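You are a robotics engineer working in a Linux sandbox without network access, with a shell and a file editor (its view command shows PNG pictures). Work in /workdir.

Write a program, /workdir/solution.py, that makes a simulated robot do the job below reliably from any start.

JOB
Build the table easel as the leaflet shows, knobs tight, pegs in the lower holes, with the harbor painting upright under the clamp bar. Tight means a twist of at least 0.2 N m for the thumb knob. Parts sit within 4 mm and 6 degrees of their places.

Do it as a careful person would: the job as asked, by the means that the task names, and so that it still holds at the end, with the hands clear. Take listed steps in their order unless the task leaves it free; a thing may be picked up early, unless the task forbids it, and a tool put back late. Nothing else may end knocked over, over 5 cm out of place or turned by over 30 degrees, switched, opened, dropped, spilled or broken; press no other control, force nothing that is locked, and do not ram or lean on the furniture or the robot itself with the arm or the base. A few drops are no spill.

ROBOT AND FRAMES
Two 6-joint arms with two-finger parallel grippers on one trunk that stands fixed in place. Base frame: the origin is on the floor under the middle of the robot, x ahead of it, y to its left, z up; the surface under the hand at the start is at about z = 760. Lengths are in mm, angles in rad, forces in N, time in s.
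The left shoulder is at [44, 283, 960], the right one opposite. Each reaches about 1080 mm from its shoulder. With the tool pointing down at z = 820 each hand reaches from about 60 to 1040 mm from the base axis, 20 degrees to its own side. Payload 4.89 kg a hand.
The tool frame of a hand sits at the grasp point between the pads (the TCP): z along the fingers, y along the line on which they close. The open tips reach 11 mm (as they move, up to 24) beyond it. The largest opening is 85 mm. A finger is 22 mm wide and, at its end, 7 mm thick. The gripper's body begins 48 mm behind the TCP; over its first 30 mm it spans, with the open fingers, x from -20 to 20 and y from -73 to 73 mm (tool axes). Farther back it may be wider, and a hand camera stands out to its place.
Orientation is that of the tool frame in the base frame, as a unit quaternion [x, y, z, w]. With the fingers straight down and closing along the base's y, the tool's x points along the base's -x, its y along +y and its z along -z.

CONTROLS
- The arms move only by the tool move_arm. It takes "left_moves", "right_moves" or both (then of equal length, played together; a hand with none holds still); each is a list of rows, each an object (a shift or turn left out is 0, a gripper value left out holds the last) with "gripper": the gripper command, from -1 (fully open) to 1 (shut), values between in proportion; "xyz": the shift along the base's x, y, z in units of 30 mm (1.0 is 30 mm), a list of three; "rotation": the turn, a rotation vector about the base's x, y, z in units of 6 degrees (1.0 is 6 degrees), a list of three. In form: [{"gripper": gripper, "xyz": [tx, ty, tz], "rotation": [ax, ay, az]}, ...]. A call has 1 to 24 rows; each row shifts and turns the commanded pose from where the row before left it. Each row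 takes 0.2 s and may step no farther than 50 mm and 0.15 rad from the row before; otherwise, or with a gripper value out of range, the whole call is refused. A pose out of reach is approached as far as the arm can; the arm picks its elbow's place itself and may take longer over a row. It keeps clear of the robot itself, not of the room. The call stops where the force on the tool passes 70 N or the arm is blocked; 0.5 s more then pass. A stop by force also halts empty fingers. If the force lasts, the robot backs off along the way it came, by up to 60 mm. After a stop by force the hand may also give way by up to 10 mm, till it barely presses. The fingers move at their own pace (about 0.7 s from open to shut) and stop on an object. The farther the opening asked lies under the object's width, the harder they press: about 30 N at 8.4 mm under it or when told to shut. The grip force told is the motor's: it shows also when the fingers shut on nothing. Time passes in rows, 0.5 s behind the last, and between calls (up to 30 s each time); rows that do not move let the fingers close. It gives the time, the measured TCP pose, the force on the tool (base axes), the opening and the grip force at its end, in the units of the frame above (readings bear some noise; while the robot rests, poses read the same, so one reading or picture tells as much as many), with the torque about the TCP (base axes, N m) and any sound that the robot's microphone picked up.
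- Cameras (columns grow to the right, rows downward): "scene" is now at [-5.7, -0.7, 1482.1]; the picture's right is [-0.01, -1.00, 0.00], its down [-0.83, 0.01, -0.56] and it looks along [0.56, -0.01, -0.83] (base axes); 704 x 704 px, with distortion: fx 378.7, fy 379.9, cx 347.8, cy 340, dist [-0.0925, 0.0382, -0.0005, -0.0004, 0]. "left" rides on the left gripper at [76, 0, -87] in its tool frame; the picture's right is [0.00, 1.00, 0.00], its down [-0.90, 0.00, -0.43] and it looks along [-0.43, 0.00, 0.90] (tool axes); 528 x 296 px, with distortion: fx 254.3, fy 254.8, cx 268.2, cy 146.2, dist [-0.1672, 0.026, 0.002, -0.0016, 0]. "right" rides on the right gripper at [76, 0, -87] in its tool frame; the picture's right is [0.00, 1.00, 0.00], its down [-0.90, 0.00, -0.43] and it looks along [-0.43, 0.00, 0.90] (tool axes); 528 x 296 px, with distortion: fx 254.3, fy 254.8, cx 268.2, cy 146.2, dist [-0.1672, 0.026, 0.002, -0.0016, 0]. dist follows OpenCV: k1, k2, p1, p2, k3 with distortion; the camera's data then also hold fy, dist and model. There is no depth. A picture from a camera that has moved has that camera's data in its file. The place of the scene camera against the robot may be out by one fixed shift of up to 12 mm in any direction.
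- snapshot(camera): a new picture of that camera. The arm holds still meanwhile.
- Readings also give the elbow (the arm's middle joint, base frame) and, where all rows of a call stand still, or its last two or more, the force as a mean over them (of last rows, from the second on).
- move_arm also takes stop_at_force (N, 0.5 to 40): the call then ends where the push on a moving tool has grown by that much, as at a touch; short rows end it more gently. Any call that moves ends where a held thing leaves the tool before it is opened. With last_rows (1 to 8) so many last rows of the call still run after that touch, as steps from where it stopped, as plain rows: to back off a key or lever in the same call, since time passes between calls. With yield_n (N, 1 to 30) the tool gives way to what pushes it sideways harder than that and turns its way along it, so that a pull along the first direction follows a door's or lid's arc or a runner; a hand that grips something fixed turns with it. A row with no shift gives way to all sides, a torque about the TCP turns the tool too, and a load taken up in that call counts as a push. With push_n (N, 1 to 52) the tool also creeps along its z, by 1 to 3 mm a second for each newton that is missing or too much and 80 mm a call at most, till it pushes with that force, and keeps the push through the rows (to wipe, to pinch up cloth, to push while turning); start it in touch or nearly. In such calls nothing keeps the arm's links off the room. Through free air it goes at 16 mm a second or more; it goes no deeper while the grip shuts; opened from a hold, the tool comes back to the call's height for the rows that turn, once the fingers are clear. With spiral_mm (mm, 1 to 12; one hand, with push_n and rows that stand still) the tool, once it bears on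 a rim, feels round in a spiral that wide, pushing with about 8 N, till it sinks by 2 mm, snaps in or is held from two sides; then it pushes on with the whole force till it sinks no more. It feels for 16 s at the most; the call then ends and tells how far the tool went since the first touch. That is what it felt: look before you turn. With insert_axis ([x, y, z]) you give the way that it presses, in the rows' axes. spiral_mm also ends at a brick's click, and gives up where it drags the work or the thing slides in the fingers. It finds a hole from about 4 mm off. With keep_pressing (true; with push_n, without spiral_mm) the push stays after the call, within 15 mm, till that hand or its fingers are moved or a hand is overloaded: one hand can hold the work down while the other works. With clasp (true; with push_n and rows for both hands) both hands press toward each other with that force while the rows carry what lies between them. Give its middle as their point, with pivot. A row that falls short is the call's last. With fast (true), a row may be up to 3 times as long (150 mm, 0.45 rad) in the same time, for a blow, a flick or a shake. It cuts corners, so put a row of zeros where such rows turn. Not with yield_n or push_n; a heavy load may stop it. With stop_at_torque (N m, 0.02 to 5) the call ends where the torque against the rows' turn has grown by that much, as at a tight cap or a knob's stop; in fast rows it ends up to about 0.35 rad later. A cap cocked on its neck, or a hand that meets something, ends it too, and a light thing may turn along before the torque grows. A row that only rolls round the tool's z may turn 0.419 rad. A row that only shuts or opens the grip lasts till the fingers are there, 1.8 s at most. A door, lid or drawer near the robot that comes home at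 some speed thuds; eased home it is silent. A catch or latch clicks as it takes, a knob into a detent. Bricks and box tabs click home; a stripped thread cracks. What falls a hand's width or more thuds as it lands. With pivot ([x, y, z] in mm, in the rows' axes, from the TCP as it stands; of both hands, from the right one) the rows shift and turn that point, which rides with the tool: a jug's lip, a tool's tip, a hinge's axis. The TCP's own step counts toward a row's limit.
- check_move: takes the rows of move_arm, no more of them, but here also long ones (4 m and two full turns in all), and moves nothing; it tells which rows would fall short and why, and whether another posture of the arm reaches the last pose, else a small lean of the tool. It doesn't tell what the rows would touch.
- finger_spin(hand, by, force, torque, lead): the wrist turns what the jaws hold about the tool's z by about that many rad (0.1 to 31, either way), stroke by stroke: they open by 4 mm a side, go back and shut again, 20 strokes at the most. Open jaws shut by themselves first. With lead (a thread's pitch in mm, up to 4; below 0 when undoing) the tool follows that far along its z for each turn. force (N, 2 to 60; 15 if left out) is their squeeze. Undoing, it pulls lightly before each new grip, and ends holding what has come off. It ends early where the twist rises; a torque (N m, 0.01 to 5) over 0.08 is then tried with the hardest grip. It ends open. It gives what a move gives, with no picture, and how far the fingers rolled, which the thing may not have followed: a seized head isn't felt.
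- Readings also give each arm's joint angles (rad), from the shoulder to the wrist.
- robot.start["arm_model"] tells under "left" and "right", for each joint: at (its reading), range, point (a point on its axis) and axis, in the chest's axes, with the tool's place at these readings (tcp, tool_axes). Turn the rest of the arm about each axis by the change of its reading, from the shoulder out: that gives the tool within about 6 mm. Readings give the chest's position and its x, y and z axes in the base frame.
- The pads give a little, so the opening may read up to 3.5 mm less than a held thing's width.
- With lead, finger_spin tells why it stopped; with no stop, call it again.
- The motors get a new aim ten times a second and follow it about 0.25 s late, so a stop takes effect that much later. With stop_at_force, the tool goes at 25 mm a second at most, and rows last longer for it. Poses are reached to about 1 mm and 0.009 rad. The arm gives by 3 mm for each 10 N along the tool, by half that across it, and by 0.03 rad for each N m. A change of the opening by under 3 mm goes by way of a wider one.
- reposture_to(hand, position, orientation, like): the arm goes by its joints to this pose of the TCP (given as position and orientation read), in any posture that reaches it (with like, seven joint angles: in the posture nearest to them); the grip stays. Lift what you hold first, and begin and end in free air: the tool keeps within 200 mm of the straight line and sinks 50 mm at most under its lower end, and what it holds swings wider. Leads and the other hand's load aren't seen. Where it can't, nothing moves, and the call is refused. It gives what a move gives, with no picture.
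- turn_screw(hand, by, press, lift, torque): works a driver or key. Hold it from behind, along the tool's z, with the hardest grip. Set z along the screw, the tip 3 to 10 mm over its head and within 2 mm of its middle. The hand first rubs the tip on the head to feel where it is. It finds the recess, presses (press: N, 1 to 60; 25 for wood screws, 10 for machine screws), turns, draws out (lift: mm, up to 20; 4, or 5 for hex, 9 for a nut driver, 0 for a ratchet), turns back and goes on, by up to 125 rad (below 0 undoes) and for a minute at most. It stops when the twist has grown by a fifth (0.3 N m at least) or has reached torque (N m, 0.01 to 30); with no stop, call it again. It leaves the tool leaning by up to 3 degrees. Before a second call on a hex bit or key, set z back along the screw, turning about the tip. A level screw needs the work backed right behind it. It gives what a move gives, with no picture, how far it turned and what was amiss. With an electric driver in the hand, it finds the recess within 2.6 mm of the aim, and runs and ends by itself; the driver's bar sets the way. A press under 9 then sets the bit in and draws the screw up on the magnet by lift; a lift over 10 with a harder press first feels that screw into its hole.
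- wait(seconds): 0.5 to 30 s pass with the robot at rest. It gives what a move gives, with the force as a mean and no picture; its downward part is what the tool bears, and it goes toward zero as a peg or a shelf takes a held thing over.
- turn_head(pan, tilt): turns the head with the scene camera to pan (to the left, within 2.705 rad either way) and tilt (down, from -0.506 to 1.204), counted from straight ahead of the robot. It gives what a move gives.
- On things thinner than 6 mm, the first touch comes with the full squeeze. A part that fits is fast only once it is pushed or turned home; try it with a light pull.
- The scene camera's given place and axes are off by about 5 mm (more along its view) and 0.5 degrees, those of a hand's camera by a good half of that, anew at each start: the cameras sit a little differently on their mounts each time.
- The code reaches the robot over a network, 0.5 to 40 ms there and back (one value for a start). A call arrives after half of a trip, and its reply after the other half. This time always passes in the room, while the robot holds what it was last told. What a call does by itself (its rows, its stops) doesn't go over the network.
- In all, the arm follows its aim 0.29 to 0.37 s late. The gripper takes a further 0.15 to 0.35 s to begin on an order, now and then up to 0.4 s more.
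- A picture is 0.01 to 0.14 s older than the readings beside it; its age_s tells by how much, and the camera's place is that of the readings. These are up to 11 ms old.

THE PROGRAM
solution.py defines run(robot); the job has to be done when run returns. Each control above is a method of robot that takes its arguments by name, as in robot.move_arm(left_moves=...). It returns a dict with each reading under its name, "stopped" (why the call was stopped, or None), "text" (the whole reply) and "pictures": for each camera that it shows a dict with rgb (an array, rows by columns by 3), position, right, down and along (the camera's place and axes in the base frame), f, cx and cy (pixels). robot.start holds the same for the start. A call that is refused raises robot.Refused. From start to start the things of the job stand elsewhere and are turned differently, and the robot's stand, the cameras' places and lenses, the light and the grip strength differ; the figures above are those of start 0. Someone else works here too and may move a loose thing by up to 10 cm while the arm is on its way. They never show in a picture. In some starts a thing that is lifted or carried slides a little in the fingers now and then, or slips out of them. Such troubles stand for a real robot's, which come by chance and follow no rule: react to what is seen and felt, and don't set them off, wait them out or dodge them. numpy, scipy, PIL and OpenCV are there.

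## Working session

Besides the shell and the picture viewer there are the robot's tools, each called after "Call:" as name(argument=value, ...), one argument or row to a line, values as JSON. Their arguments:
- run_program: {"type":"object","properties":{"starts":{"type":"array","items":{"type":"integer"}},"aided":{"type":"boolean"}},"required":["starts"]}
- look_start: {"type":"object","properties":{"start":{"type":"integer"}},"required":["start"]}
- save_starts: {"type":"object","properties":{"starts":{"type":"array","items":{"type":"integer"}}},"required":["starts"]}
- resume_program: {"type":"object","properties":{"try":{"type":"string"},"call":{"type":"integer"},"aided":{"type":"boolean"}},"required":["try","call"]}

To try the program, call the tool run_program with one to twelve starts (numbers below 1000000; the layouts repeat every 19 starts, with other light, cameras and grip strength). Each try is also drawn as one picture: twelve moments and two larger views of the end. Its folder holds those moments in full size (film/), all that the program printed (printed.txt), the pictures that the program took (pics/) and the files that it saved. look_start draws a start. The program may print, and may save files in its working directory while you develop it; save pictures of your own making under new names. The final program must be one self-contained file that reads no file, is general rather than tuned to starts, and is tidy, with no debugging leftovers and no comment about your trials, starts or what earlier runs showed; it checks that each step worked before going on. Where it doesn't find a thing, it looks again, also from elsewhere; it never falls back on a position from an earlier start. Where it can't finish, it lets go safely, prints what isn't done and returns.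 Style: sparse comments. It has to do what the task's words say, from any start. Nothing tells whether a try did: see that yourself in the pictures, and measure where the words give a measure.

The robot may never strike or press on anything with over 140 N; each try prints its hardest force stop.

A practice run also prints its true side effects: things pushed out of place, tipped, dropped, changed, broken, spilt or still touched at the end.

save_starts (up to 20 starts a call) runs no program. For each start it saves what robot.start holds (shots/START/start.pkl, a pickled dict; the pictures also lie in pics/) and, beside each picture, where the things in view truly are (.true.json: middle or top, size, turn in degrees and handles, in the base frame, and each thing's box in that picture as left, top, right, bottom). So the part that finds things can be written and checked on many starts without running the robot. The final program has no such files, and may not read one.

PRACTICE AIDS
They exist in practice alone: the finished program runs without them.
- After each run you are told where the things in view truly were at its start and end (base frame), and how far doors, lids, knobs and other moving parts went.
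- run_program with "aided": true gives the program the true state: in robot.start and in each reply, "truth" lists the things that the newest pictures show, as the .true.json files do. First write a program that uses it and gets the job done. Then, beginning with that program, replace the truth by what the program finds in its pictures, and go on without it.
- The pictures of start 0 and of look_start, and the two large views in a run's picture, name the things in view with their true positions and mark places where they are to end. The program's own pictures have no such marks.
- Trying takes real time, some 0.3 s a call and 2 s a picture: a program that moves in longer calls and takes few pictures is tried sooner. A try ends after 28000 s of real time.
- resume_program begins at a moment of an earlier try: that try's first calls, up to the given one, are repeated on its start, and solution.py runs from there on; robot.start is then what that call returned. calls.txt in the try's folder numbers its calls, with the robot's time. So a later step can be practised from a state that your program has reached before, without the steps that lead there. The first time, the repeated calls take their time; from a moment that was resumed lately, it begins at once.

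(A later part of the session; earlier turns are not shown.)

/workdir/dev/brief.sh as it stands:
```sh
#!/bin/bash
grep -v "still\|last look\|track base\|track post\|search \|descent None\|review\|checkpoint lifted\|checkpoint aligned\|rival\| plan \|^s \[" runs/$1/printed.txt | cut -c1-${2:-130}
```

```bash
cd /workdir; cat dev/off.py dev/zoom.py dev/e_drop.py; dev/brief.sh 015_start27 170 | awk '/checkpoint painting/{f=1} f' | head -60; ls runs/015_start27 | grep -v fit_0[0-7] | head -80
```

```text
import sys,glob,pickle,time,types
sys.path.insert(0,'/workdir/dev')
src=''.join(open(f).read() for f in sorted(glob.glob('/workdir/dev/p[0-9]_*.py')))+open('/workdir/dev/x_dev.py').read()
open('/tmp/all.py','w').write(src)
exec(compile(src,'/tmp/all.py','exec'),globals())
from fake import Fake
def load(run,call):
    global STATE
    STATE=pickle.load(open(f'/workdir/runs/{run}/state_{call:04d}.pkl','rb'))
    f=Fake(int(run.split('start')[1])%19,globals()); f.start['arm_model']=STATE['model']
    f.start.update(STATE.get('reading',{})); f.r=dict(f.start)
    c=Cell(f); restore(c); return c
DRAW[0]=False

import json,os
def picture(f):
    d=json.load(open(f[:-4]+'.json')); d['rgb']=cv2.imread(f)[:,:,::-1].copy(); return d
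PARTS=[Part(n,s) for n,s in [('base',BASE),('rail',RAIL),('ledge',LEDGE),('post',POST),('post',POST),('top',TOP),('clamp',CLAMP),('painting',PAINTING),('peg',PEG),('peg',PEG),('knob',KNOB),('knob',KNOB)]]
def load_fit(f):
    d=pickle.load(open(f,'rb')); run=os.path.dirname(f); vs=[]
    idx={g[:-5]+'.png':np.array(json.load(open(g))['position']) for g in sorted(glob.glob(run+'/pics/*.json')) if 'true' not in g}
    last=''
    for given,cam,bl,th in d['views']:
        c=Camera(); vars(c).update(cam)
        cand=[g for g in idx if np.linalg.norm(idx[g]-given[:3,3])<1e-3]
        for g in cand:
            v=View(picture(g),c,Boxes(**bl),{PARTS[i]:Boxes(**b) for i,b in th.items()}); v.file=g; v.cam=g.split('_')[-1][:-4]
            v.cands=cand
            if len(d['views'])>0 and 'sums' in d and abs(v.rgb.sum()-d['sums'][len(vs)])<1: break
        vs.append(v)
    p=PARTS[d['part']]; p.T=d['T']
    return p,vs,d['args']
def show(p,T,vs,f='/tmp/m.png',sc=2):
    ims=[]
    for v in vs:
        im=cv2.resize(np.clip(255*(v.rgb/255.)**0.8*1.15,0,255).astype(np.uint8),None,fx=sc,fy=sc,interpolation=cv2.INTER_CUBIC)
        e=edge_evidence(p,T,v,2.5)
        if e is not None:
            uv=(v.project(apply(T,e[0]))+.5)*sc-.5
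            m=(e[4]*np.exp(-.5*(e[3]/np.maximum(1,.6/e[2])[:,None])**2)).max(1)
            for q,k,r in zip(uv,m,e[5]): cv2.circle(im,tuple(int(t) for t in np.round(q*16)),20,((0,255,0) if r else (0,255,255)) if k>.4 else ((255,0,255) if r else (0,0,255)),-1,cv2.LINE_AA,4)
        ims.append(im[::-1,::-1])
    ims+=[ims[0]*0]*(len(ims)%2)
    cv2.imwrite(f,np.vstack([np.hstack(ims[i:i+2]) for i in range(0,len(ims),2)])[:,:,::-1])
def crop(p,T,v,half=24,size=300,dots=True,gamma=0.6):
    c=v.project(apply(T,p.shape.middle)); d=np.linalg.norm(v.eye-apply(T,p.shape.middle)); h=half*v.K[0,0]/d; k=size/(2*h)
    M=np.array([[k,0,-k*(c[0]-h)],[0,k,-k*(c[1]-h)]])
    im=cv2.warpAffine(np.clip(255*(v.rgb/255.)**gamma*1.1,0,255).astype(np.uint8),M,(size,size),flags=cv2.INTER_CUBIC)
    e=edge_evidence(p,T,v,2.5) if dots else None
    if e is not None:
        uv=v.project(apply(T,e[0]))@M[:,:2].T+M[:,2]
        m=(e[4]*np.exp(-.5*(e[3]/np.maximum(1,.6/e[2])[:,None])**2)).max(1)
        for q,kk,r in zip(uv,m,e[5]): cv2.circle(im,tuple(int(t) for t in np.round(q*16)),18,((0,255,0) if r else (0,255,255)) if kk>.4 else ((255,0,255) if r else (0,0,255)),-1,cv2.LINE_AA,4)
    return im[::-1,::-1]
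def sheet(ims,cols,f='/tmp/m.png'):
    ims=list(ims); ims+=[ims[0]*0]*(-len(ims)%cols)
    cv2.imwrite(f,np.vstack([np.hstack(ims[i:i+cols]) for i in range(0,len(ims),cols)])[:,:,::-1])

KEYS = {8: [739.0, 106.0, 608.0, 1.0, 1285.0, -808.0], 14: [722.0, 107.0, 596.0, -207.0, 1477.0, -399.0], 18: [660.0, -58.0, 569.0, -343.0, 1257.0, -990.0], 12: [745.0, -3.0, 597.0, -351.0, 1359.0, -488.0]}
DROPS = {8: {"top rail": (0, -62, 80)}, 14: {"top rail": (40, 95, 110), "peg": None}, 18: {"top rail": None}, 12: {"top rail": (-120, -65, 70), "clamp bar": (150, -30, 150)}}
LAYOUT = []
_joints = joints
def joints(cell):
    key = np.r_[cell.base.T[:2, 3], cell.top.T[:2, 3], cell.knobs[0].T[:2, 3] + cell.knobs[1].T[:2, 3]]
    LAYOUT.append(min(KEYS, key=lambda n: np.linalg.norm(key - KEYS[n])))
    log("layout", LAYOUT)
    return _joints(cell)
_bring = bring
def bring(cell, joint, arm):
    drops = DROPS[LAYOUT[0]]
    if joint.part.name not in drops or joint.part is cell.pegs[0]:
        return _bring(cell, joint, arm)
    spot = drops.pop(joint.part.name)
    arm.other.park()
    if spot is None or not arm.travel_to_any([pose(apply(cell.base.T, vec(*spot) + up * Z) + turn(Z, yaw) @ (arm.tool[:3, 3] - joint.part.middle), turn(Z, yaw) @ arm.tool[:3, :3]) for up in (0, 60, 150, 230) for yaw in (0, 25)]):
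        _bring(cell, joint, arm)
    log("INJECTED DROP", joint.part.name, joint.part.T)
    part, arm.held = arm.held, None
    arm.open_to(arm.width + 8)
    arm.shut()
    part.lost = True
    raise Trouble("injected")
_candidates = Cell.candidates
def candidates(self, part, views, x, y):
    log("views", part.name, Fit(part, part.T, views, RESTING, (3,)), part.T)
    return _candidates(self, part, views, x, y)
Cell.candidates = candidates
[760 1725s] == checkpoint painting
[775 1758s] track painting sup 0.63 weak 0.54 len 2469 d=[ 0.1  0.3 -0.8] r=[0.6 0.7 0.1]
[789 1784s] scoop down stopped [-0.1  -9.11 -2.2 ] [-0.1  0.9  0.3]
[791 1788s] scoop in None [-0.1   3.09 -1.  ] [-0.4  1.1  0.1]
[795 1791s] scoop shut 9.90 [0.4 0.  2.9]
[796 1796s] scoop up 4.00 [ 0.2 -0.3  0.1]
[800 1802s] STOP move_arm stopped in row 10 (right hand): the held thing left the tool; the commanded pose is now the measured one
Trying again: the painting slipped out of the fingers.
[801 1803s] == checkpoint trouble
[824 1857s] views painting sup 0.13 weak 0.08 len 2333 d=[ 0.7 -0.4 -1.5] r=[ 2.4 -0.4 -0.6]
[824 1857s] refind painting None [ 779.1 -136.7  773. ] r=[0. 0. 0.]
[824 1857s] refind painting None [ 779.1 -136.7  773. ] r=[0. 0. 0.]
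[824 1857s] refind painting None [ 779.1 -136.7  773. ] r=[0. 0. 0.]
[867 1948s] views painting sup 0.11 weak 0.06 len 4160 d=[ 0.8 -0.7 -0.7] r=[ 1.8 -0.5 -0.4]
[867 1948s] refind painting None [ 779.1 -136.7  773. ] r=[0. 0. 0.]
[867 1948s] refind painting None [ 779.1 -136.7  773. ] r=[0. 0. 0.]
[867 1948s] refind painting None [ 779.1 -136.7  773. ] r=[0. 0. 0.]
[909 2042s] views painting sup 0.11 weak 0.06 len 6689 d=[ 0.1 -0.7 -1.2] r=[ 0.8 -1.  -0.6]
[909 2042s] refind painting None [ 779.1 -136.7  773. ] r=[0. 0. 0.]
[909 2042s] refind painting None [ 779.1 -136.7  773. ] r=[0. 0. 0.]
[909 2042s] refind painting None [ 779.1 -136.7  773. ] r=[0. 0. 0.]
Trying again: the painting is not to be found.
[910 2058s] == checkpoint trouble
[931 2113s] views painting sup 0.13 weak 0.08 len 2324 d=[ 0.2 -1.9 -2.2] r=[ 0.5 -0.2 -0.6]
[931 2113s] refind painting None [ 779.1 -136.7  773. ] r=[0. 0. 0.]
[931 2113s] refind painting None [ 779.1 -136.7  773. ] r=[0. 0. 0.]
[931 2113s] refind painting None [ 779.1 -136.7  773. ] r=[0. 0. 0.]
[975 2205s] views painting sup 0.12 weak 0.07 len 4164 d=[ 0.3 -1.3 -1.3] r=[ 0.4 -0.3 -0.7]
[975 2205s] refind painting None [ 779.1 -136.7  773. ] r=[0. 0. 0.]
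[975 2205s] refind painting None [ 779.1 -136.7  773. ] r=[0. 0. 0.]
[975 2205s] refind painting None [ 779.1 -136.7  773. ] r=[0. 0. 0.]
[1017 2300s] views painting sup 0.11 weak 0.06 len 6689 d=[ 0.1 -0.8 -1.5] r=[-0.3 -0.9 -0.7]
[1017 2300s] refind painting None [ 779.1 -136.7  773. ] r=[0. 0. 0.]
[1017 2300s] refind painting None [ 779.1 -136.7  773. ] r=[0. 0. 0.]
[1017 2300s] refind painting None [ 779.1 -136.7  773. ] r=[0. 0. 0.]
Trying again: the painting is not to be found.
[1017 2300s] GAVE UP the painting is not in its place
[1018 2314s] == checkpoint clamp bar
[1033 2348s] track clamp bar sup 0.71 weak 0.69 len 1458 d=[-0.4  0.4 -0.5] r=[0.9 0.4 0.1]
[1053 2383s] shut 40.90 40.80 [-0.1  0.6  0. ]
[1063 2401s] grip clamp bar sup 0.61 weak 0.31 len 1424 d=[-1.5  1.4  0.9] r=[-0.4 -0.2  0.1]
[1063 2401s] align 1.98 [-0.29  2.04 42.71] 0.66
[1068 2406s] grip clamp bar sup 0.64 weak 0.39 len 1461 d=[ 0.9 -0.5 -0.4] r=[-0.3  0.  -0. ]
[1068 2406s] align 1.26 [ 0.85 -0.05  8.87] 0.45
[1073 2410s] grip clamp bar sup 0.61 weak 0.33 len 1461 d=[-0.2 -0.1  0.1] r=[-0.1  0.1  0.1]
[1073 2410s] align 0.37 [0.22 0.53 9.31] 0.11
[1079 2420s] enter None [ 1.19 -1.16 -6.72] [-0.4 -0.1 -0.9] [ 0.    0.   -0.02]
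[1081 2427s] home None [ 0.73 -1.41 -7.72] [ 0.   0.8 -0.9] [0.01 0.   0.02]
[1089 2433s] seat clamp bar sup 0.04 weak 0.03 len 1056 d=[ 0.6  0.  -1.2] r=[-0.1 -1.   0.4]
[1098 2459s] seat clamp bar sup 0.08 weak 0.04 len 1125 d=[-0.  -1.4  3.1] r=[-0.9  2.  -0.2]
[1099 2461s] == checkpoint trouble
[1102 2462s] seat clamp bar sup 0.05 weak 0.03 len 492 d=[-1.1  0.6 43.5] r=[0.2 0.8 0.6]
[1109 2478s] seat clamp bar sup 0.13 weak 0.05 len 1123 d=[-0.9 -2.8 -4.1] r=[-1.1 -0.5 -0.1]
[1133 2538s] views clamp bar sup 0.08 weak 0.06 len 818 d=[-0.6  1.2  0.6] r=[0.8 0.3 1. ]
[1133 2538s] refind clamp bar None [769.2 111.9 771. ] r=[0. 0. 0.]
[1133 2538s] refind clamp bar None [769.2 111.9 771. ] r=[0. 0. 0.]
[1133 2538s] refind clamp bar None [769.2 111.9 771. ] r=[0. 0. 0.]
[1176 2627s] views clamp bar sup 0.08 weak 0.06 len 1354 d=[-0.   0.9 -0.4] r=[0.4 0.2 0.2]
[1176 2627s] refind clamp bar None [769.2 111.9 771. ] r=[0. 0. 0.]
[1176 2627s] refind clamp bar None [769.2 111.9 771. ] r=[0. 0. 0.]
calls.txt
done.txt
film
film.png
fit_0809_track_0.jpg
fit_0809_track_0.pkl
fit_0809_track_3.jpg
fit_0809_track_3.pkl
fit_0809_track_4.jpg
fit_0809_track_4.pkl
fit_0824_views_7.jpg
fit_0824_views_7.pkl
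fit_0867_views_7.jpg
fit_0867_views_7.pkl
fit_0909_views_7.jpg
fit_0909_views_7.pkl
fit_0916_track_0.jpg
fit_0916_track_0.pkl
fit_0916_track_3.jpg
fit_0916_track_3.pkl
fit_0916_track_4.jpg
fit_0916_track_4.pkl
fit_0931_views_7.jpg
fit_0931_views_7.pkl
fit_0975_views_7.jpg
fit_0975_views_7.pkl
fit_1017_views_7.jpg
fit_1017_views_7.pkl
fit_1025_track_0.jpg
fit_1025_track_0.pkl
fit_1025_track_3.jpg
fit_1025_track_3.pkl
fit_1025_track_4.jpg
fit_1025_track_4.pkl
fit_1033_rival_6.jpg
fit_1033_rival_6.pkl
fit_1033_track_6.jpg
fit_1033_track_6.pkl
fit_1039_lastlook_6.jpg
fit_1039_lastlook_6.pkl
fit_1043_lastlook_6.jpg
fit_1043_lastlook_6.pkl
fit_1063_grip_6.jpg
fit_1063_grip_6.pkl
fit_1063_still_3.jpg
fit_1063_still_3.pkl
fit_1063_still_4.jpg
fit_1063_still_4.pkl
fit_1068_grip_6.jpg
fit_1068_grip_6.pkl
fit_1068_still_3.jpg
fit_1068_still_3.pkl
fit_1068_still_4.jpg
fit_1068_still_4.pkl
fit_1073_grip_6.jpg
fit_1073_grip_6.pkl
fit_1073_still_3.jpg
fit_1073_still_3.pkl
fit_1073_still_4.jpg
fit_1073_still_4.pkl
fit_1089_seat_6.jpg
fit_1089_seat_6.pkl
fit_1098_seat_6.jpg
fit_1098_seat_6.pkl
fit_1098_track_0.jpg
fit_1098_track_0.pkl
fit_1102_seat_6.jpg
fit_1102_seat_6.pkl
fit_1109_seat_6.jpg
fit_1109_seat_6.pkl
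fit_1109_track_0.jpg
fit_1109_track_0.pkl
fit_1116_track_0.jpg
fit_1116_track_0.pkl
fit_1116_track_3.jpg
fit_1116_track_3.pkl
fit_1116_track_4.jpg
fit_1116_track_4.pkl
fit_1133_views_6.jpg
fit_1133_views_6.pkl
```

View /workdir/runs/015_start27/fit_0824_views_7.jpg

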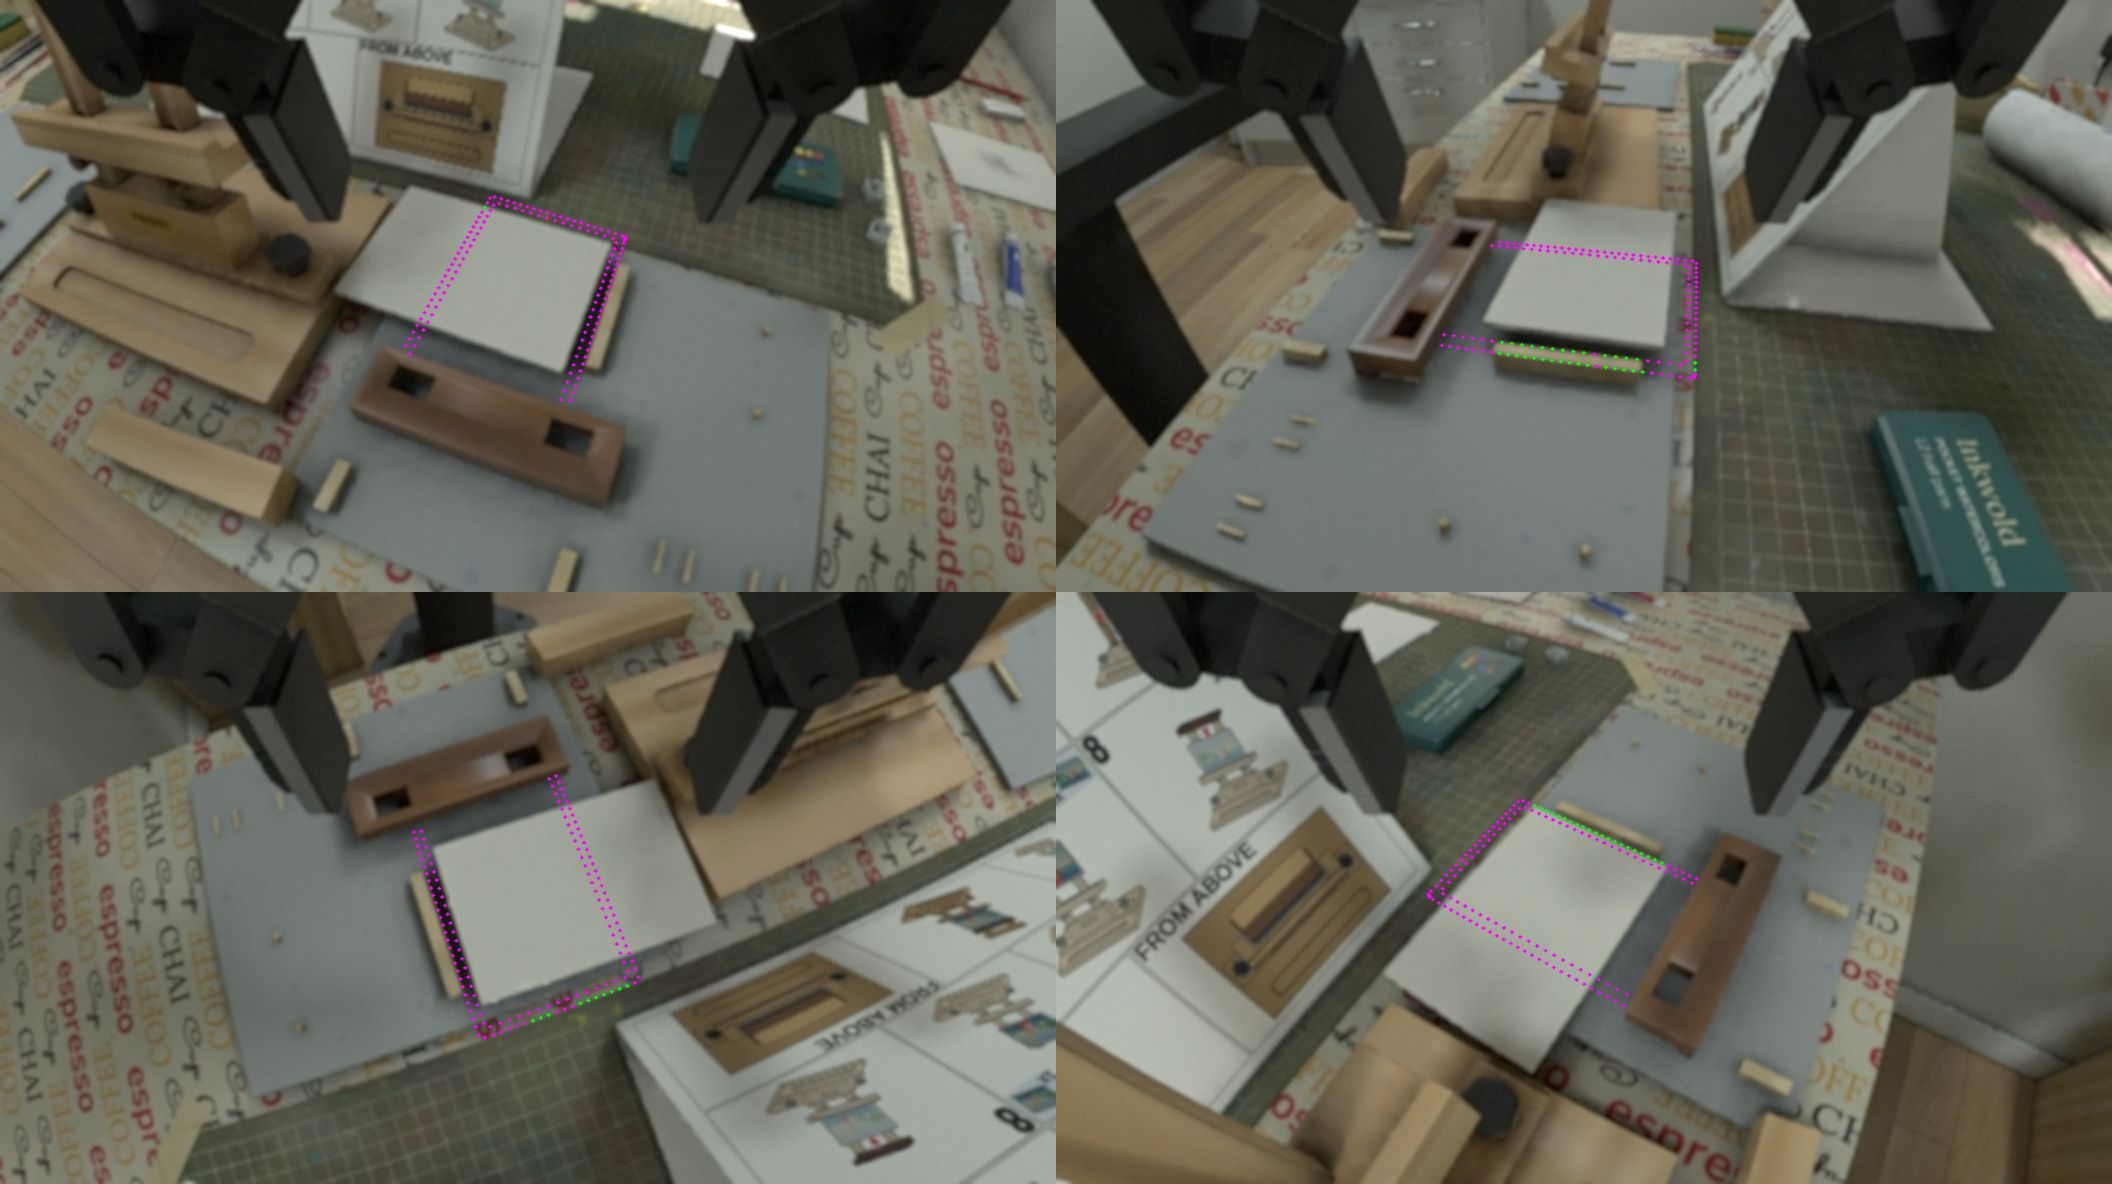

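```bash
cd /workdir; sed -n '786,801p' runs/015_start27/calls.txt | cut -c1-260; ls runs/015_start27/pics | grep png | awk -F_ '$1>770 && $1<830' | tr '\n' ' '
```

```text
786 1779.0 s move_arm
787 1780.1 s move_arm
788 1781.2 s move_arm
789 1784.9 s move_arm
790 1785.7 s move_arm
791 1788.8 s move_arm
792 1789.8 s wait
793 1789.9 s snapshot
794 1789.9 s snapshot
795 1791.4 s move_arm
796 1796.1 s move_arm
797 1797.3 s move_arm
798 1798.8 s move_arm
799 1799.8 s wait
800 1802.4 s move_arm
801 1803.5 s wait
774_left.png 788_left.png 789_right.png 795_left.png 796_right.png 808_right.png 813_left.png 814_right.png 820_right.png 823_right.png 826_right.png 
```

```bash
cd /workdir; python - <<'E'
import cv2,numpy as np
fs=['795_left','796_right','789_right','788_left']
ims=[cv2.resize(cv2.imread(f'runs/015_start27/pics/{f}.png'),None,fx=1.8,fy=1.8,interpolation=cv2.INTER_CUBIC)[::-1,::-1] for f in fs]
cv2.imwrite('/tmp/m.png',np.vstack([np.hstack(ims[:2]),np.hstack(ims[2:])]))
E
grep -n "\[7[6-9][0-9] \|\[80[01] " runs/015_start27/printed.txt | cut -c1-220; grep -h "scoop\|slipped\|STOP" runs/01[2345]*/printed.txt | cut -c1-140
```

```text
249:[760 1725s] == checkpoint painting
250:[768 1744s] track base sup 0.66 weak 0.63 len 644 d=[-0.7 -0.1  0.7] r=[ 0.  -0.  -0.1]
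251:[768 1744s] track post sup 0.66 weak 0.66 len 630 d=[ 1.  -1.2 -0.3] r=[-0.4 -0.1 -0.3]
252:[768 1744s] track post sup 0.72 weak 0.66 len 633 d=[ 1.7 -1.1  0.6] r=[-0.3  0.  -0. ]
253:[775 1758s] track painting sup 0.63 weak 0.54 len 2469 d=[ 0.1  0.3 -0.8] r=[0.6 0.7 0.1]
254:[775 1758s] rival painting sup 0.63 weak 0.54 len 2469 d=[ 0.1  0.3 -0.8] r=[0.6 0.7 0.1] 1115.13 1115.12
255:[775 1758s] plan painting right 1.14 2.00 12.00 [94.5  0.   2. ] r=[ 69.3 -69.3 -69.3]
256:[780 1772s] last look painting sup 0.67 weak 0.58 len 1029 d=[-1.   0.4  0. ] r=[ 0.3 -0.5 -0. ]
257:[784 1776s] last look painting sup 0.68 weak 0.57 len 1002 d=[-0.4  0.1 -0. ] r=[0.3 0.1 0. ]
258:[789 1784s] scoop down stopped [-0.1  -9.11 -2.2 ] [-0.1  0.9  0.3]
259:[791 1788s] scoop in None [-0.1   3.09 -1.  ] [-0.4  1.1  0.1]
260:[795 1791s] scoop shut 9.90 [0.4 0.  2.9]
261:[796 1796s] scoop up 4.00 [ 0.2 -0.3  0.1]
262:[799 1799s] == checkpoint lifted painting
263:[800 1802s] STOP move_arm stopped in row 10 (right hand): the held thing left the tool; the commanded pose is now the measured one
265:[801 1803s] == checkpoint trouble
[940 2208s] scoop down None [-0.78 -9.63 -3.45] [-0.1 -1.1  0.2]
[942 2212s] scoop in None [-0.38  0.17 -2.95] [-0.2  0.5 -0.3]
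[946 2214s] scoop shut 7.90 [0.  1.1 1.6]
[947 2219s] scoop up 4.10 [-0.3 -0.1 -0.3]
[681 1563s] scoop down None [-0.4  -9.88 -2.48] [-0.3 -0.2  0.7]
[683 1567s] scoop in None [-0.5   1.12 -2.18] [-0.5  1.7  0.5]
[687 1569s] scoop shut 10.70 [ 0.1 -0.3  1.6]
[688 1574s] scoop up 3.60 [ 0.2 -0.3 -0.7]
[200 524s] STOP move_arm stopped in row 10 (right hand): the held thing left the tool; the commanded pose is now the measured one
Trying again: the knob slipped out of the fingers.
[677 1546s] scoop down stopped [ -0.16 -10.2   -2.01] [0.4 0.8 0. ]
[679 1550s] scoop in None [-0.36  2.4  -1.71] [-0.2 -0.1 -0.4]
[683 1553s] scoop shut 10.90 [ 0.7 -0.1  1.3]
[684 1557s] scoop up 3.90 [-0.1  0.4 -0.3]
Trying again: the top rail slipped out of the fingers.
[849 1868s] STOP move_arm stopped in row 1 (left hand): the held thing left the tool; the commanded pose is now the measured one
[977 2180s] scoop down stopped [  0.03 -10.96  -2.62] [-0.2 -0.1  1.4]
[979 2184s] scoop in None [ 0.13  2.54 -0.92] [ 0.2 -0.6  0.3]
[983 2186s] scoop shut 9.70 [ 0.7 -0.4  1.9]
[984 2191s] scoop up 3.70 [-0.1 -0.3 -0.5]
[269 526s] STOP move_arm stopped in row 2 (left hand): it sank and bears again, or is held from two sides; the commanded pose is now the mea
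Trying again: the peg slipped out of the fingers.
[789 1784s] scoop down stopped [-0.1  -9.11 -2.2 ] [-0.1  0.9  0.3]
[791 1788s] scoop in None [-0.1   3.09 -1.  ] [-0.4  1.1  0.1]
[795 1791s] scoop shut 9.90 [0.4 0.  2.9]
[796 1796s] scoop up 4.00 [ 0.2 -0.3  0.1]
[800 1802s] STOP move_arm stopped in row 10 (right hand): the held thing left the tool; the commanded pose is now the measured one
Trying again: the painting slipped out of the fingers.
[578 1417s] scoop down None [  0.32 -10.42  -1.95] [-0.3  0.1  1.7]
[580 1421s] scoop in None [-0.08  1.78 -1.95] [-0.2 -0.3 -1. ]
[584 1423s] scoop shut 10.40 [-0.4  0.7  1.7]
[585 1428s] scoop up 4.10 [ 0.4  0.9 -0.3]
Trying again: the peg slipped out of the fingers.
[712 1714s] STOP move_arm stopped in row 16 (left hand): the held thing left the tool; the commanded pose is now the measured one
Trying again: the ledge slipped out of the fingers.
[850 2033s] scoop down stopped [ -0.04 -10.11  -2.67] [-0.5  0.6  0.6]
[852 2037s] scoop in None [-0.54  2.69 -2.27] [0.  0.1 0.3]
[856 2040s] scoop shut 11.00 [ 0.2 -0.4  2.8]
[857 2045s] scoop up 3.90 [-0.8  0.4 -0.6]
```

View /tmp/m.png

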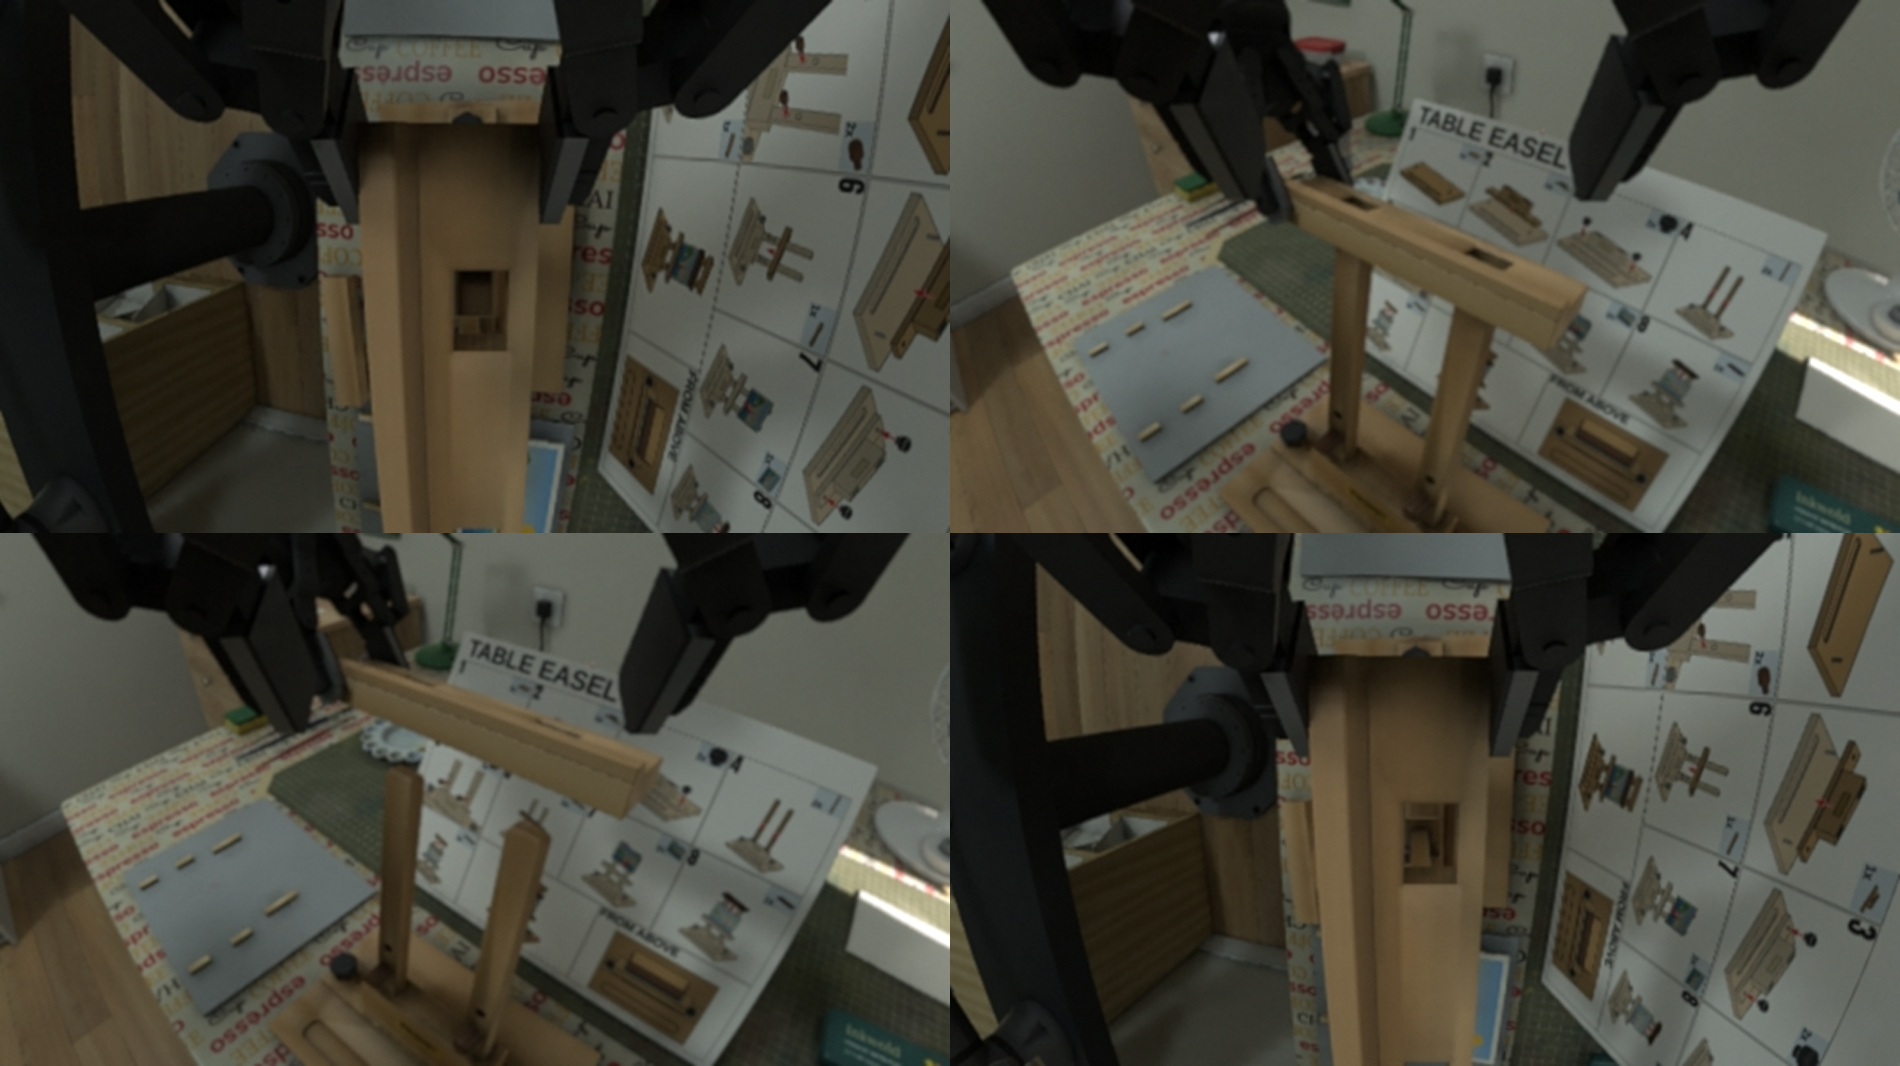

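```bash
cd /workdir; for r in runs/006* runs/012* runs/013* runs/015*; do echo == $r; grep -n "slipped\|INJECT\|slid\|Trying again\|left the tool\|SOUND" $r/printed.txt | cut -c1-150; done; ls runs/015_start27/pics | grep png | awk -F_ '$1>830' | head -40| tr '\n' ' '
```

```text
== runs/006_start0
23:[163 333s] slide None 4.17 [-0.4  0.5 -1.7] [ 0.    0.02 -0.02]
== runs/012_start0
19:[372 1076s] slide None [-0.55  0.43  5.56] [ 0.3 -2.   0. ] [-0.14 -0.03  0.04]
41:[432 1187s] slide None [-0.62  0.16  7.84] [ 2.8 -0.3  4.5] [-0.01 -0.07 -0.09]
66:[495 1296s] slide None [-0.25 -0.64  5.83] [ 0.8 -0.2 -0.1] [-0.02 -0.01  0.04]
95:[595 1472s] slide None [-0.18 -0.81  5.8 ] [-0.3  0.3 -0.4] [ 0.03  0.   -0.01]
112:Trying again: the peg is not clearly to be seen.
140:[903 2130s] slide stopped [-0.45 -1.59 20.57] [-3.6  0.6 -1.6] [ 0.1   0.04 -0.11]
168:Trying again: the easel has moved.
180:Trying again: the easel has moved.
208:[1078 2475s] slide None [0.21 0.16 6.04] [-2.7 -0.6  2.1] [-0.01  0.02  0.06]
219:Trying again: the clamp bar is not to be found.
== runs/013_start20
== runs/013_start22
191:Trying again: the peg did not go in.
193:Trying again: the right hand cannot make way.
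195:Trying again: there is no place to put the peg down.
198:Trying again: the right hand cannot make way.
200:Trying again: the right hand cannot make way.
202:Trying again: there is no place to put the peg down.
205:Trying again: the right hand cannot make way.
207:Trying again: the right hand cannot make way.
209:Trying again: the right hand cannot make way.
212:Trying again: the right hand cannot make way.
214:Trying again: the right hand cannot make way.
216:Trying again: there is no place to put the peg down.
219:Trying again: the right hand cannot make way.
221:Trying again: the right hand cannot make way.
223:Trying again: there is no place to put the peg down.
== runs/013_start32
40:Trying again: the knob cannot be grasped where it lies.
45:Trying again: the knob cannot be grasped where it lies.
50:Trying again: the knob cannot be grasped where it lies.
62:[200 524s] STOP move_arm stopped in row 10 (right hand): the held thing left the tool; the commanded pose is now the measured one
63:Trying again: the knob slipped out of the fingers.
290:Trying again: the top rail slipped out of the fingers.
292:[849 1868s] STOP move_arm stopped in row 1 (left hand): the held thing left the tool; the commanded pose is now the measured one
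293:Trying again: the left hand did not arrive (stopped in row 1 (left hand): the held thing left the tool; the commanded pose is now the measured one
== runs/013_start35
129:Trying again: the knob is not to be found.
145:Trying again: the knob is not to be found.
== runs/015_start27
220:Trying again: the peg slipped out of the fingers.
263:[800 1802s] STOP move_arm stopped in row 10 (right hand): the held thing left the tool; the commanded pose is now the measured one
264:Trying again: the painting slipped out of the fingers.
281:Trying again: the painting is not to be found.
298:Trying again: the painting is not to be found.
349:Trying again: the clamp bar is not to be found.
366:Trying again: the clamp bar is not to be found.
380:[1358 3051s] INJECTED DROP top rail [674.1 101.7 846.1] r=[ -3.1  -2.7 -83.3]
381:Trying again: injected.
== runs/015_start31
252:[685 1632s] INJECTED DROP clamp bar [ 720.3 -153.7  924.4] r=[ -1.2   1.1 -90.1]
253:[686 1633s] SOUND ['heard: thud']
254:Trying again: injected.
275:[772 1856s] slid 202.17 350.48
309:[865 2061s] INJECTED DROP top rail [684.1 111.2 902.1] r=[-38.7 -33.4   8.8]
310:Trying again: injected.
== runs/015_start33
== runs/015_start37
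171:Trying again: the peg slipped out of the fingers.
237:[712 1714s] STOP move_arm stopped in row 16 (left hand): the held thing left the tool; the commanded pose is now the measured one
238:[712 1714s] SOUND ['heard: thud']
239:Trying again: the ledge slipped out of the fingers.
339:[1021 2358s] INJECTED DROP top rail [ 713.1  -56.  1069.8] r=[ -9.3   9.5 -90.5]
340:[1022 2359s] SOUND ['heard: thud']
341:Trying again: injected.
1001_left.png 1005_left.png 1009_left.png 1012_left.png 1016_right.png 1019_right.png 1022_right.png 1027_right.png 1031_right.png 1034_right.png 1038_left.png 1041_left.png 1044_left.png 1048_left.png 1052_left.png 1055_left.png 1059_right.png 1062_right.png 1065_right.png 1069_right.png 1073_right.png 1076_right.png 1083_right.png 1086_right.png 1090_right.png 1094_right.png 1100_left.png 1104_left.png 1123_left.png 1124_right.png 1128_left.png 1129_right.png 1133_left.png 1134_right.png 1144_right.png 1149_left.png 1150_right.png 1157_left.png 1160_left.png 1163_left.png 
```

```bash
cd /workdir; sed -n '195,248p' runs/015_start27/printed.txt | cut -c1-170; echo; sed -n '155,260p' runs/015_start37/printed.txt | grep -v "still\|track base\|track post" | cut -c1-170
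```

```text
[616 1462s] enter stopped [ 0.53  0.66 -3.48] [ 0.2 -0.3 -1.5] [-0.01  0.04 -0.03]
[619 1468s] enter None [ 0.17  0.09 -6.64] [-1.7  0.5 -2.6] [-0.04  0.15  0.02]
[621 1472s] home stopped [-0.09  0.48 -1.64] [-1.5 -0.4 -0.3] [ 0.03  0.01 -0.02]
[629 1479s] seat peg sup 0.54 weak 0.53 len 179 d=[-0.7  1.2 -2.3] r=[ 0.3 -0.  -0. ]
[629 1479s] result [-0.7  -2.25 -1.25] 0.30
[630 1481s] == checkpoint peg
[638 1497s] track base sup 0.63 weak 0.58 len 1475 d=[ 1.2  0.6 -0.3] r=[-0.   0.1  0.3]
[638 1497s] track post sup 0.73 weak 0.67 len 711 d=[-0.1  1.5 -0.8] r=[-0.1 -0.1  0.3]
[645 1515s] track peg sup 0.72 weak 0.59 len 343 d=[-0.   0.3  0.1] r=[ 1.4 -0.2 -0.3]
[645 1515s] rival peg sup 0.74 weak 0.61 len 340 d=[ 0.1  0.3 -0. ] r=[ 1.8 17.1  0.3] 142.79 148.50
[645 1515s] plan peg right 1.58 0.70 14.00 [  0.  -25.8  22.2] r=[-110.4  110.4   29.6]
[649 1528s] last look peg sup 0.60 weak 0.53 len 152 d=[ 0.1  0.2 -0.1] r=[-0.3  0.   0.1]
[653 1532s] last look peg sup 0.57 weak 0.56 len 175 d=[ 0.1  0.3 -0.1] r=[-0.6  0.  -0.1]
[658 1539s] descent None [1.29 0.32]
[660 1542s] shut 14.30 15 [-0.3 -2.   1.1]
[663 1545s] == checkpoint lifted peg
[669 1559s] grip peg sup 0.59 weak 0.48 len 130 d=[-0.4  0.7 -0. ] r=[-0.7  0.1 -0.2]
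[669 1559s] still post sup 0.73 weak 0.63 len 450 d=[0.  0.  0.2] r=[-0. -0.  0.]
[669 1559s] align 0.79 [ 1.29  0.54 42.59] 0.62
[673 1562s] grip peg sup 0.67 weak 0.59 len 120 d=[-0.4  0.4 -0.1] r=[-0.5  0.1  0. ]
[673 1562s] still post sup 0.74 weak 0.67 len 419 d=[-0.1 -0.1  0.1] r=[-0. -0.  0.]
[673 1562s] align 0.56 [-0.78  0.15  8.22] 0.61
[674 1564s] == checkpoint aligned peg
[678 1570s] enter stopped [-0.13 -0.84 -4.14] [ 0.3  0.3 -0.7] [-0.02 -0.02 -0.02]
[684 1579s] enter None [ 1.11  0.44 -7.84] [ 0.5  0.5 -0.5] [0.02 0.05 0.  ]
Trying again: the peg slipped out of the fingers.
[687 1584s] == checkpoint trouble
[692 1591s] seat peg sup 0.61 weak 0.54 len 175 d=[ 0.8 -0.7 -1.8] r=[-0.2  0.1 -0.8]
[692 1591s] result [ 0.82 -1.78  0.67] 0.79
[693 1592s] == checkpoint ledge
[703 1616s] track base sup 0.72 weak 0.70 len 957 d=[ 0.2  0.4 -0.6] r=[-0.  -0.  -0.1]
[703 1616s] track post sup 0.66 weak 0.56 len 382 d=[-0.7  0.6 -0.1] r=[0.3 0.  0. ]
[703 1616s] track post sup 0.70 weak 0.55 len 385 d=[-0.1  1.  -1.6] r=[ 0.4  0.  -0. ]
[711 1634s] track ledge sup 0.75 weak 0.71 len 2131 d=[-0.2 -0.5 -0.1] r=[-1.8 -0.  -0.1]
[711 1634s] rival ledge sup 0.75 weak 0.71 len 2131 d=[-0.2 -0.5 -0.1] r=[-1.8 -0.  -0.1] 1210.20 1210.23
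[711 1634s] plan ledge left 1.53 3.28 14.00 [-88.7  -7.   20.8] r=[169.1   0.   61.6]
[716 1650s] last look ledge sup 0.87 weak 0.82 len 528 d=[ 0.2 -0.5  0.1] r=[ 0.2  0.1 -0. ]
[720 1654s] last look ledge sup 0.81 weak 0.56 len 613 d=[0.  0.1 0.1] r=[ 0.2  0.  -0. ]
[723 1659s] descent None [0.88 0.49]
[725 1662s] shut 45.30 45 [0.3 0.6 0.2]
[728 1666s] == checkpoint lifted ledge
[735 1682s] grip ledge sup 0.62 weak 0.46 len 1344 d=[-0.6  0.3  1.2] r=[ 0.1  0.  -0.4]
[735 1682s] still post sup 0.68 weak 0.61 len 311 d=[-1.   0.   0.2] r=[-0.   0.1  0. ]
[735 1682s] still post sup 0.76 weak 0.74 len 278 d=[-1.4 -0.3  0.5] r=[-0.   0.1 -0. ]
[735 1682s] align 1.02 [ 1.13  0.59 41.83] 0.69
[741 1688s] grip ledge sup 0.62 weak 0.52 len 1423 d=[ 0.5 -0.1 -0.1] r=[-0.1  0.1 -0.1]
[741 1688s] still post sup 0.68 weak 0.66 len 258 d=[-0.2  0.3 -0. ] r=[-0.  0.  0.]
[741 1688s] still post sup 0.77 weak 0.77 len 235 d=[-0.3  0.1 -0. ] r=[-0.  0. -0.]
[741 1688s] align 0.74 [ 0.58 -0.11  8.53] 0.43
[742 1690s] == checkpoint aligned ledge
[747 1698s] enter None [-0.75  0.36 -6.26] [-0.7 -0.2 -1.1] [ 0.08 -0.01 -0.01]
[751 1713s] home stopped [-0.09 -0.84  0.09] [-0.4 -3.7  1.1] [-0.11 -0.02 -0.08]
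[759 1721s] seat ledge sup 0.55 weak 0.51 len 418 d=[ 0.8 -1.  -1. ] r=[-0.8 -0.3 -0.2]
[759 1721s] result [ 0.76 -0.99 -0.97] 0.91

[464 1231s] track peg sup 0.64 weak 0.54 len 385 d=[-0.1 -0.5 -0.1] r=[ 0.3  1.3 -1.1]
[464 1231s] rival peg sup 0.66 weak 0.54 len 385 d=[-0.  -0.5 -0.1] r=[ 0.3 -0.5 -1.1] 132.28 137.08
[464 1231s] plan peg right 0.77 1.10 14.00 [  0.  -19.2  23.3] r=[-119.3  119.3   15.7]
[468 1246s] last look peg sup 0.64 weak 0.50 len 175 d=[ 0.   0.3 -0.1] r=[-0.3  0.   0.3]
[472 1250s] last look peg sup 0.61 weak 0.49 len 194 d=[ 0.3  0.6 -0.1] r=[-0.7  0.   0.2]
[476 1256s] descent None [1.94 0.36]
[478 1259s] shut 14.80 15 [0.3 0.8 0.3]
[481 1263s] == checkpoint lifted peg
[487 1276s] grip peg sup 0.63 weak 0.50 len 246 d=[-0.5  1.1 -0.1] r=[-0.1  0.   0.5]
[487 1276s] align 1.16 [-0.81  1.65 39.92] 0.38
[492 1280s] grip peg sup 0.58 weak 0.52 len 238 d=[-0.2  0.9  0. ] r=[0.1 0.  0.1]
[492 1280s] align 1.10 [0.1  0.91 8.18] 0.29
[493 1282s] == checkpoint aligned peg
[496 1287s] enter stopped [-0.19 -0.27 -3.4 ] [-0.8 -0.1  0. ] [0.   0.02 0.06]
Trying again: the peg slipped out of the fingers.
[503 1296s] == checkpoint trouble
[506 1297s] seat peg sup 0.19 weak 0.17 len 75 d=[-1.6 -7.   0.8] r=[ 0.1 -0.  -0.3]
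[515 1318s] seat peg sup 0.05 weak 0.03 len 227 d=[ 2.7 -5.5  0.1] r=[-0.2 -0.  -0.1]
[536 1369s] views peg sup 0.01 weak 0.01 len 31 d=[ 0.4  0.  -0.1] r=[-0.1  0.  -0.1]
[536 1369s] refind peg sup 0.76 weak 0.63 len 419 d=[108.5  93.4  -8. ] r=[  2.    0.7 -68.3]
[543 1390s] track peg sup 0.78 weak 0.63 len 374 d=[-0.1  1.5 -0.3] r=[ 3.2  0.8 -0.9]
[543 1390s] rival peg sup 0.79 weak 0.62 len 367 d=[-0.1  1.4 -0.3] r=[ 3.7 -9.  -1.5] 179.68 180.86
[543 1390s] plan peg left -1.00 3.00 6.00 [ 0.  18.  19.5] r=[127.3 127.3   0. ]
[547 1421s] last look peg sup 0.84 weak 0.73 len 175 d=[-0.1 -0.3 -0.1] r=[ 0.3 -0.   0.3]
[551 1425s] last look peg sup 0.83 weak 0.80 len 163 d=[-0.2 -0.4 -0.1] r=[ 0.2 -0.   0.3]
[553 1429s] descent None [1.34 0.16]
[555 1432s] shut 7.70 7.70 [ 0.7 -0.6 -0.3]
[558 1435s] == checkpoint lifted peg
[568 1456s] grip peg sup 0.60 weak 0.58 len 251 d=[ 0.1 -1.   1.5] r=[-0.8 -0.   0.1]
[572 1463s] grip peg sup 0.64 weak 0.58 len 235 d=[0.1 0.2 0.1] r=[-0.6 -0.   0.1]
[575 1470s] descent None [0.81 0.29]
[578 1474s] shut 15.10 15 [ 0.1 -0.7  0.4]
[589 1500s] grip peg sup 0.49 weak 0.29 len 224 d=[-0.3  2.7 -1.3] r=[-0.7 -0.   0.3]
[589 1500s] align 3.08 [-1.23 -1.17 41.11] 0.63
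[595 1506s] grip peg sup 0.57 weak 0.36 len 218 d=[ 0.   0.5 -0.6] r=[-0.5 -0.   0.1]
[595 1506s] align 0.76 [ 0.3  -0.73  7.77] 0.64
[596 1508s] == checkpoint aligned peg
[598 1512s] enter stopped [-0.5  -0.31 -5.52] [-0.9 -0.5 -0.9] [0.   0.07 0.02]
[600 1517s] home stopped [-0.39 -0.14 -3.02] [-0.1 -0.1 -0.7] [0.02 0.   0.04]
[608 1523s] seat peg sup 0.59 weak 0.55 len 208 d=[-0.8  1.6 -1.8] r=[ 1.   0.  -0.8]
[608 1523s] result [-0.78 -1.79 -1.58] 1.33
[609 1524s] == checkpoint peg
[625 1561s] track peg sup 0.70 weak 0.49 len 361 d=[ 0.1 -0.  -0.1] r=[ 2.7  0.1 -0.6]
[625 1561s] rival peg sup 0.71 weak 0.51 len 358 d=[ 0.1  0.  -0.2] r=[  3.  -22.1  -1. ] 145.48 146.80
[625 1561s] plan peg right 1.36 1.13 14.00 [  0.  -26.6  23.5] r=[-110.4  110.4   29.6]
[629 1574s] last look peg sup 0.59 weak 0.48 len 163 d=[ 0.1  0.2 -0.1] r=[-0.4  0.   0.2]
[633 1578s] last look peg sup 0.54 weak 0.51 len 180 d=[-0.2  0.4 -0.1] r=[-0.7  0.   0.3]
[638 1586s] descent None [0.87 0.34]
[643 1592s] shut 15.00 15 [-0.4 -0.2 -0.2]
[646 1596s] == checkpoint lifted peg
[653 1612s] grip peg sup 0.65 weak 0.54 len 136 d=[-0.9  0.3  1.1] r=[-0.2  0.  -0.1]
[653 1612s] align 1.54 [-0.02  0.94 41.73] 0.36
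[660 1619s] grip peg sup 0.69 weak 0.60 len 135 d=[ 0.1 -0.2 -0. ] r=[-0.2 -0.  -0.3]
[660 1619s] align 0.47 [1.16 0.6  8.84] 0.65
[661 1621s] == checkpoint aligned peg
[666 1629s] enter None [-0.16 -0.96 -7.28] [-0.4  0.4  0.9] [-0.02 -0.07 -0.02]
[668 1633s] home stopped [-0.02 -0.73  0.44] [-0.9 -0.4  0.4] [-0.01  0.02 -0.01]
[676 1640s] seat peg sup 0.63 weak 0.59 len 177 d=[ 0.4 -1.3 -1. ] r=[-0.4  0.  -1.1]
[676 1640s] result [ 0.39 -0.99  1.3 ] 1.15
[677 1641s] == checkpoint ledge
[693 1678s] track ledge sup 0.76 weak 0.73 len 2168 d=[ 0.1  0.  -0.2] r=[-0.9 -0.2 -0.2]
[693 1678s] rival ledge sup 0.77 weak 0.73 len 2150 d=[ 0.1  0.  -0.2] r=[-1.  -0.3 -0.3] 1267.35 1263.62
[693 1678s] plan ledge left 1.24 2.95 14.00 [-85.7  -7.   21.4] r=[  0. 150.   0.]
[697 1692s] last look ledge sup 0.86 weak 0.78 len 494 d=[ 0.4 -0.2 -0.1] r=[0.2 0.1 0.2]
[701 1696s] last look ledge sup 0.84 weak 0.73 len 400 d=[0.7 0.1 0.2] r=[ 0.3 -0.2  0.1]
[706 1704s] descent None [1.41 0.31]
[708 1707s] shut 45.20 45 [-0.5  0.4 -0.2]
[711 1711s] == checkpoint lifted ledge
[712 1714s] STOP move_arm stopped in row 16 (left hand): the held thing left the tool; the commanded pose is now the measured one
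[712 1714s] SOUND ['heard: thud']
Trying again: the ledge slipped out of the fingers.
[713 1715s] == checkpoint trouble
[736 1773s] views ledge sup 0.01 weak 0.01 len 2430 d=[ 0.3  0.5 -0.7] r=[-0.8 -0.9  0.7]
[736 1773s] refind ledge sup 0.81 weak 0.76 len 1514 d=[147.5  17.1  18.9] r=[ -48.  -166.7   17.5]
[742 1795s] track ledge sup 0.83 weak 0.67 len 1611 d=[-0.1  0.2 -0.4] r=[0.3 0.  0.1]
[742 1795s] rival ledge sup 0.83 weak 0.67 len 1611 d=[-0.1  0.2 -0.4] r=[0.3 0.  0.1] 1046.28 1045.61
[742 1795s] plan ledge left 1.63 2.33 14.00 [  6.6  -7.  -10.3] r=[  0. -20.  -0.]
[746 1817s] last look ledge sup 0.92 weak 0.87 len 820 d=[-0.1 -0.   0.5] r=[0.6 0.1 0.1]
[750 1821s] last look ledge sup 0.91 weak 0.85 len 967 d=[-0.2 -0.   0.2] r=[ 0.7 -0.1 -0. ]
[753 1826s] descent None [0.16 0.23]
[755 1829s] shut 45.30 45 [-0.6 -1.1 -0.6]
[758 1833s] == checkpoint lifted ledge
[771 1864s] grip ledge sup 0.72 weak 0.71 len 2355 d=[-1.8  0.8  3.5] r=[-0.2  0.1  0.2]
[776 1877s] grip ledge sup 0.73 weak 0.72 len 2010 d=[-0.3 -0.1  0.4] r=[ 0.3 -0.  -0.1]
[780 1887s] descent None [0.63 0.16]
[784 1892s] shut 44.60 45 [0.2 0.7 1. ]
[797 1927s] grip ledge sup 0.65 weak 0.62 len 1009 d=[ 0.2 -1.5 -0.9] r=[-0.2  0.2  0.4]
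```

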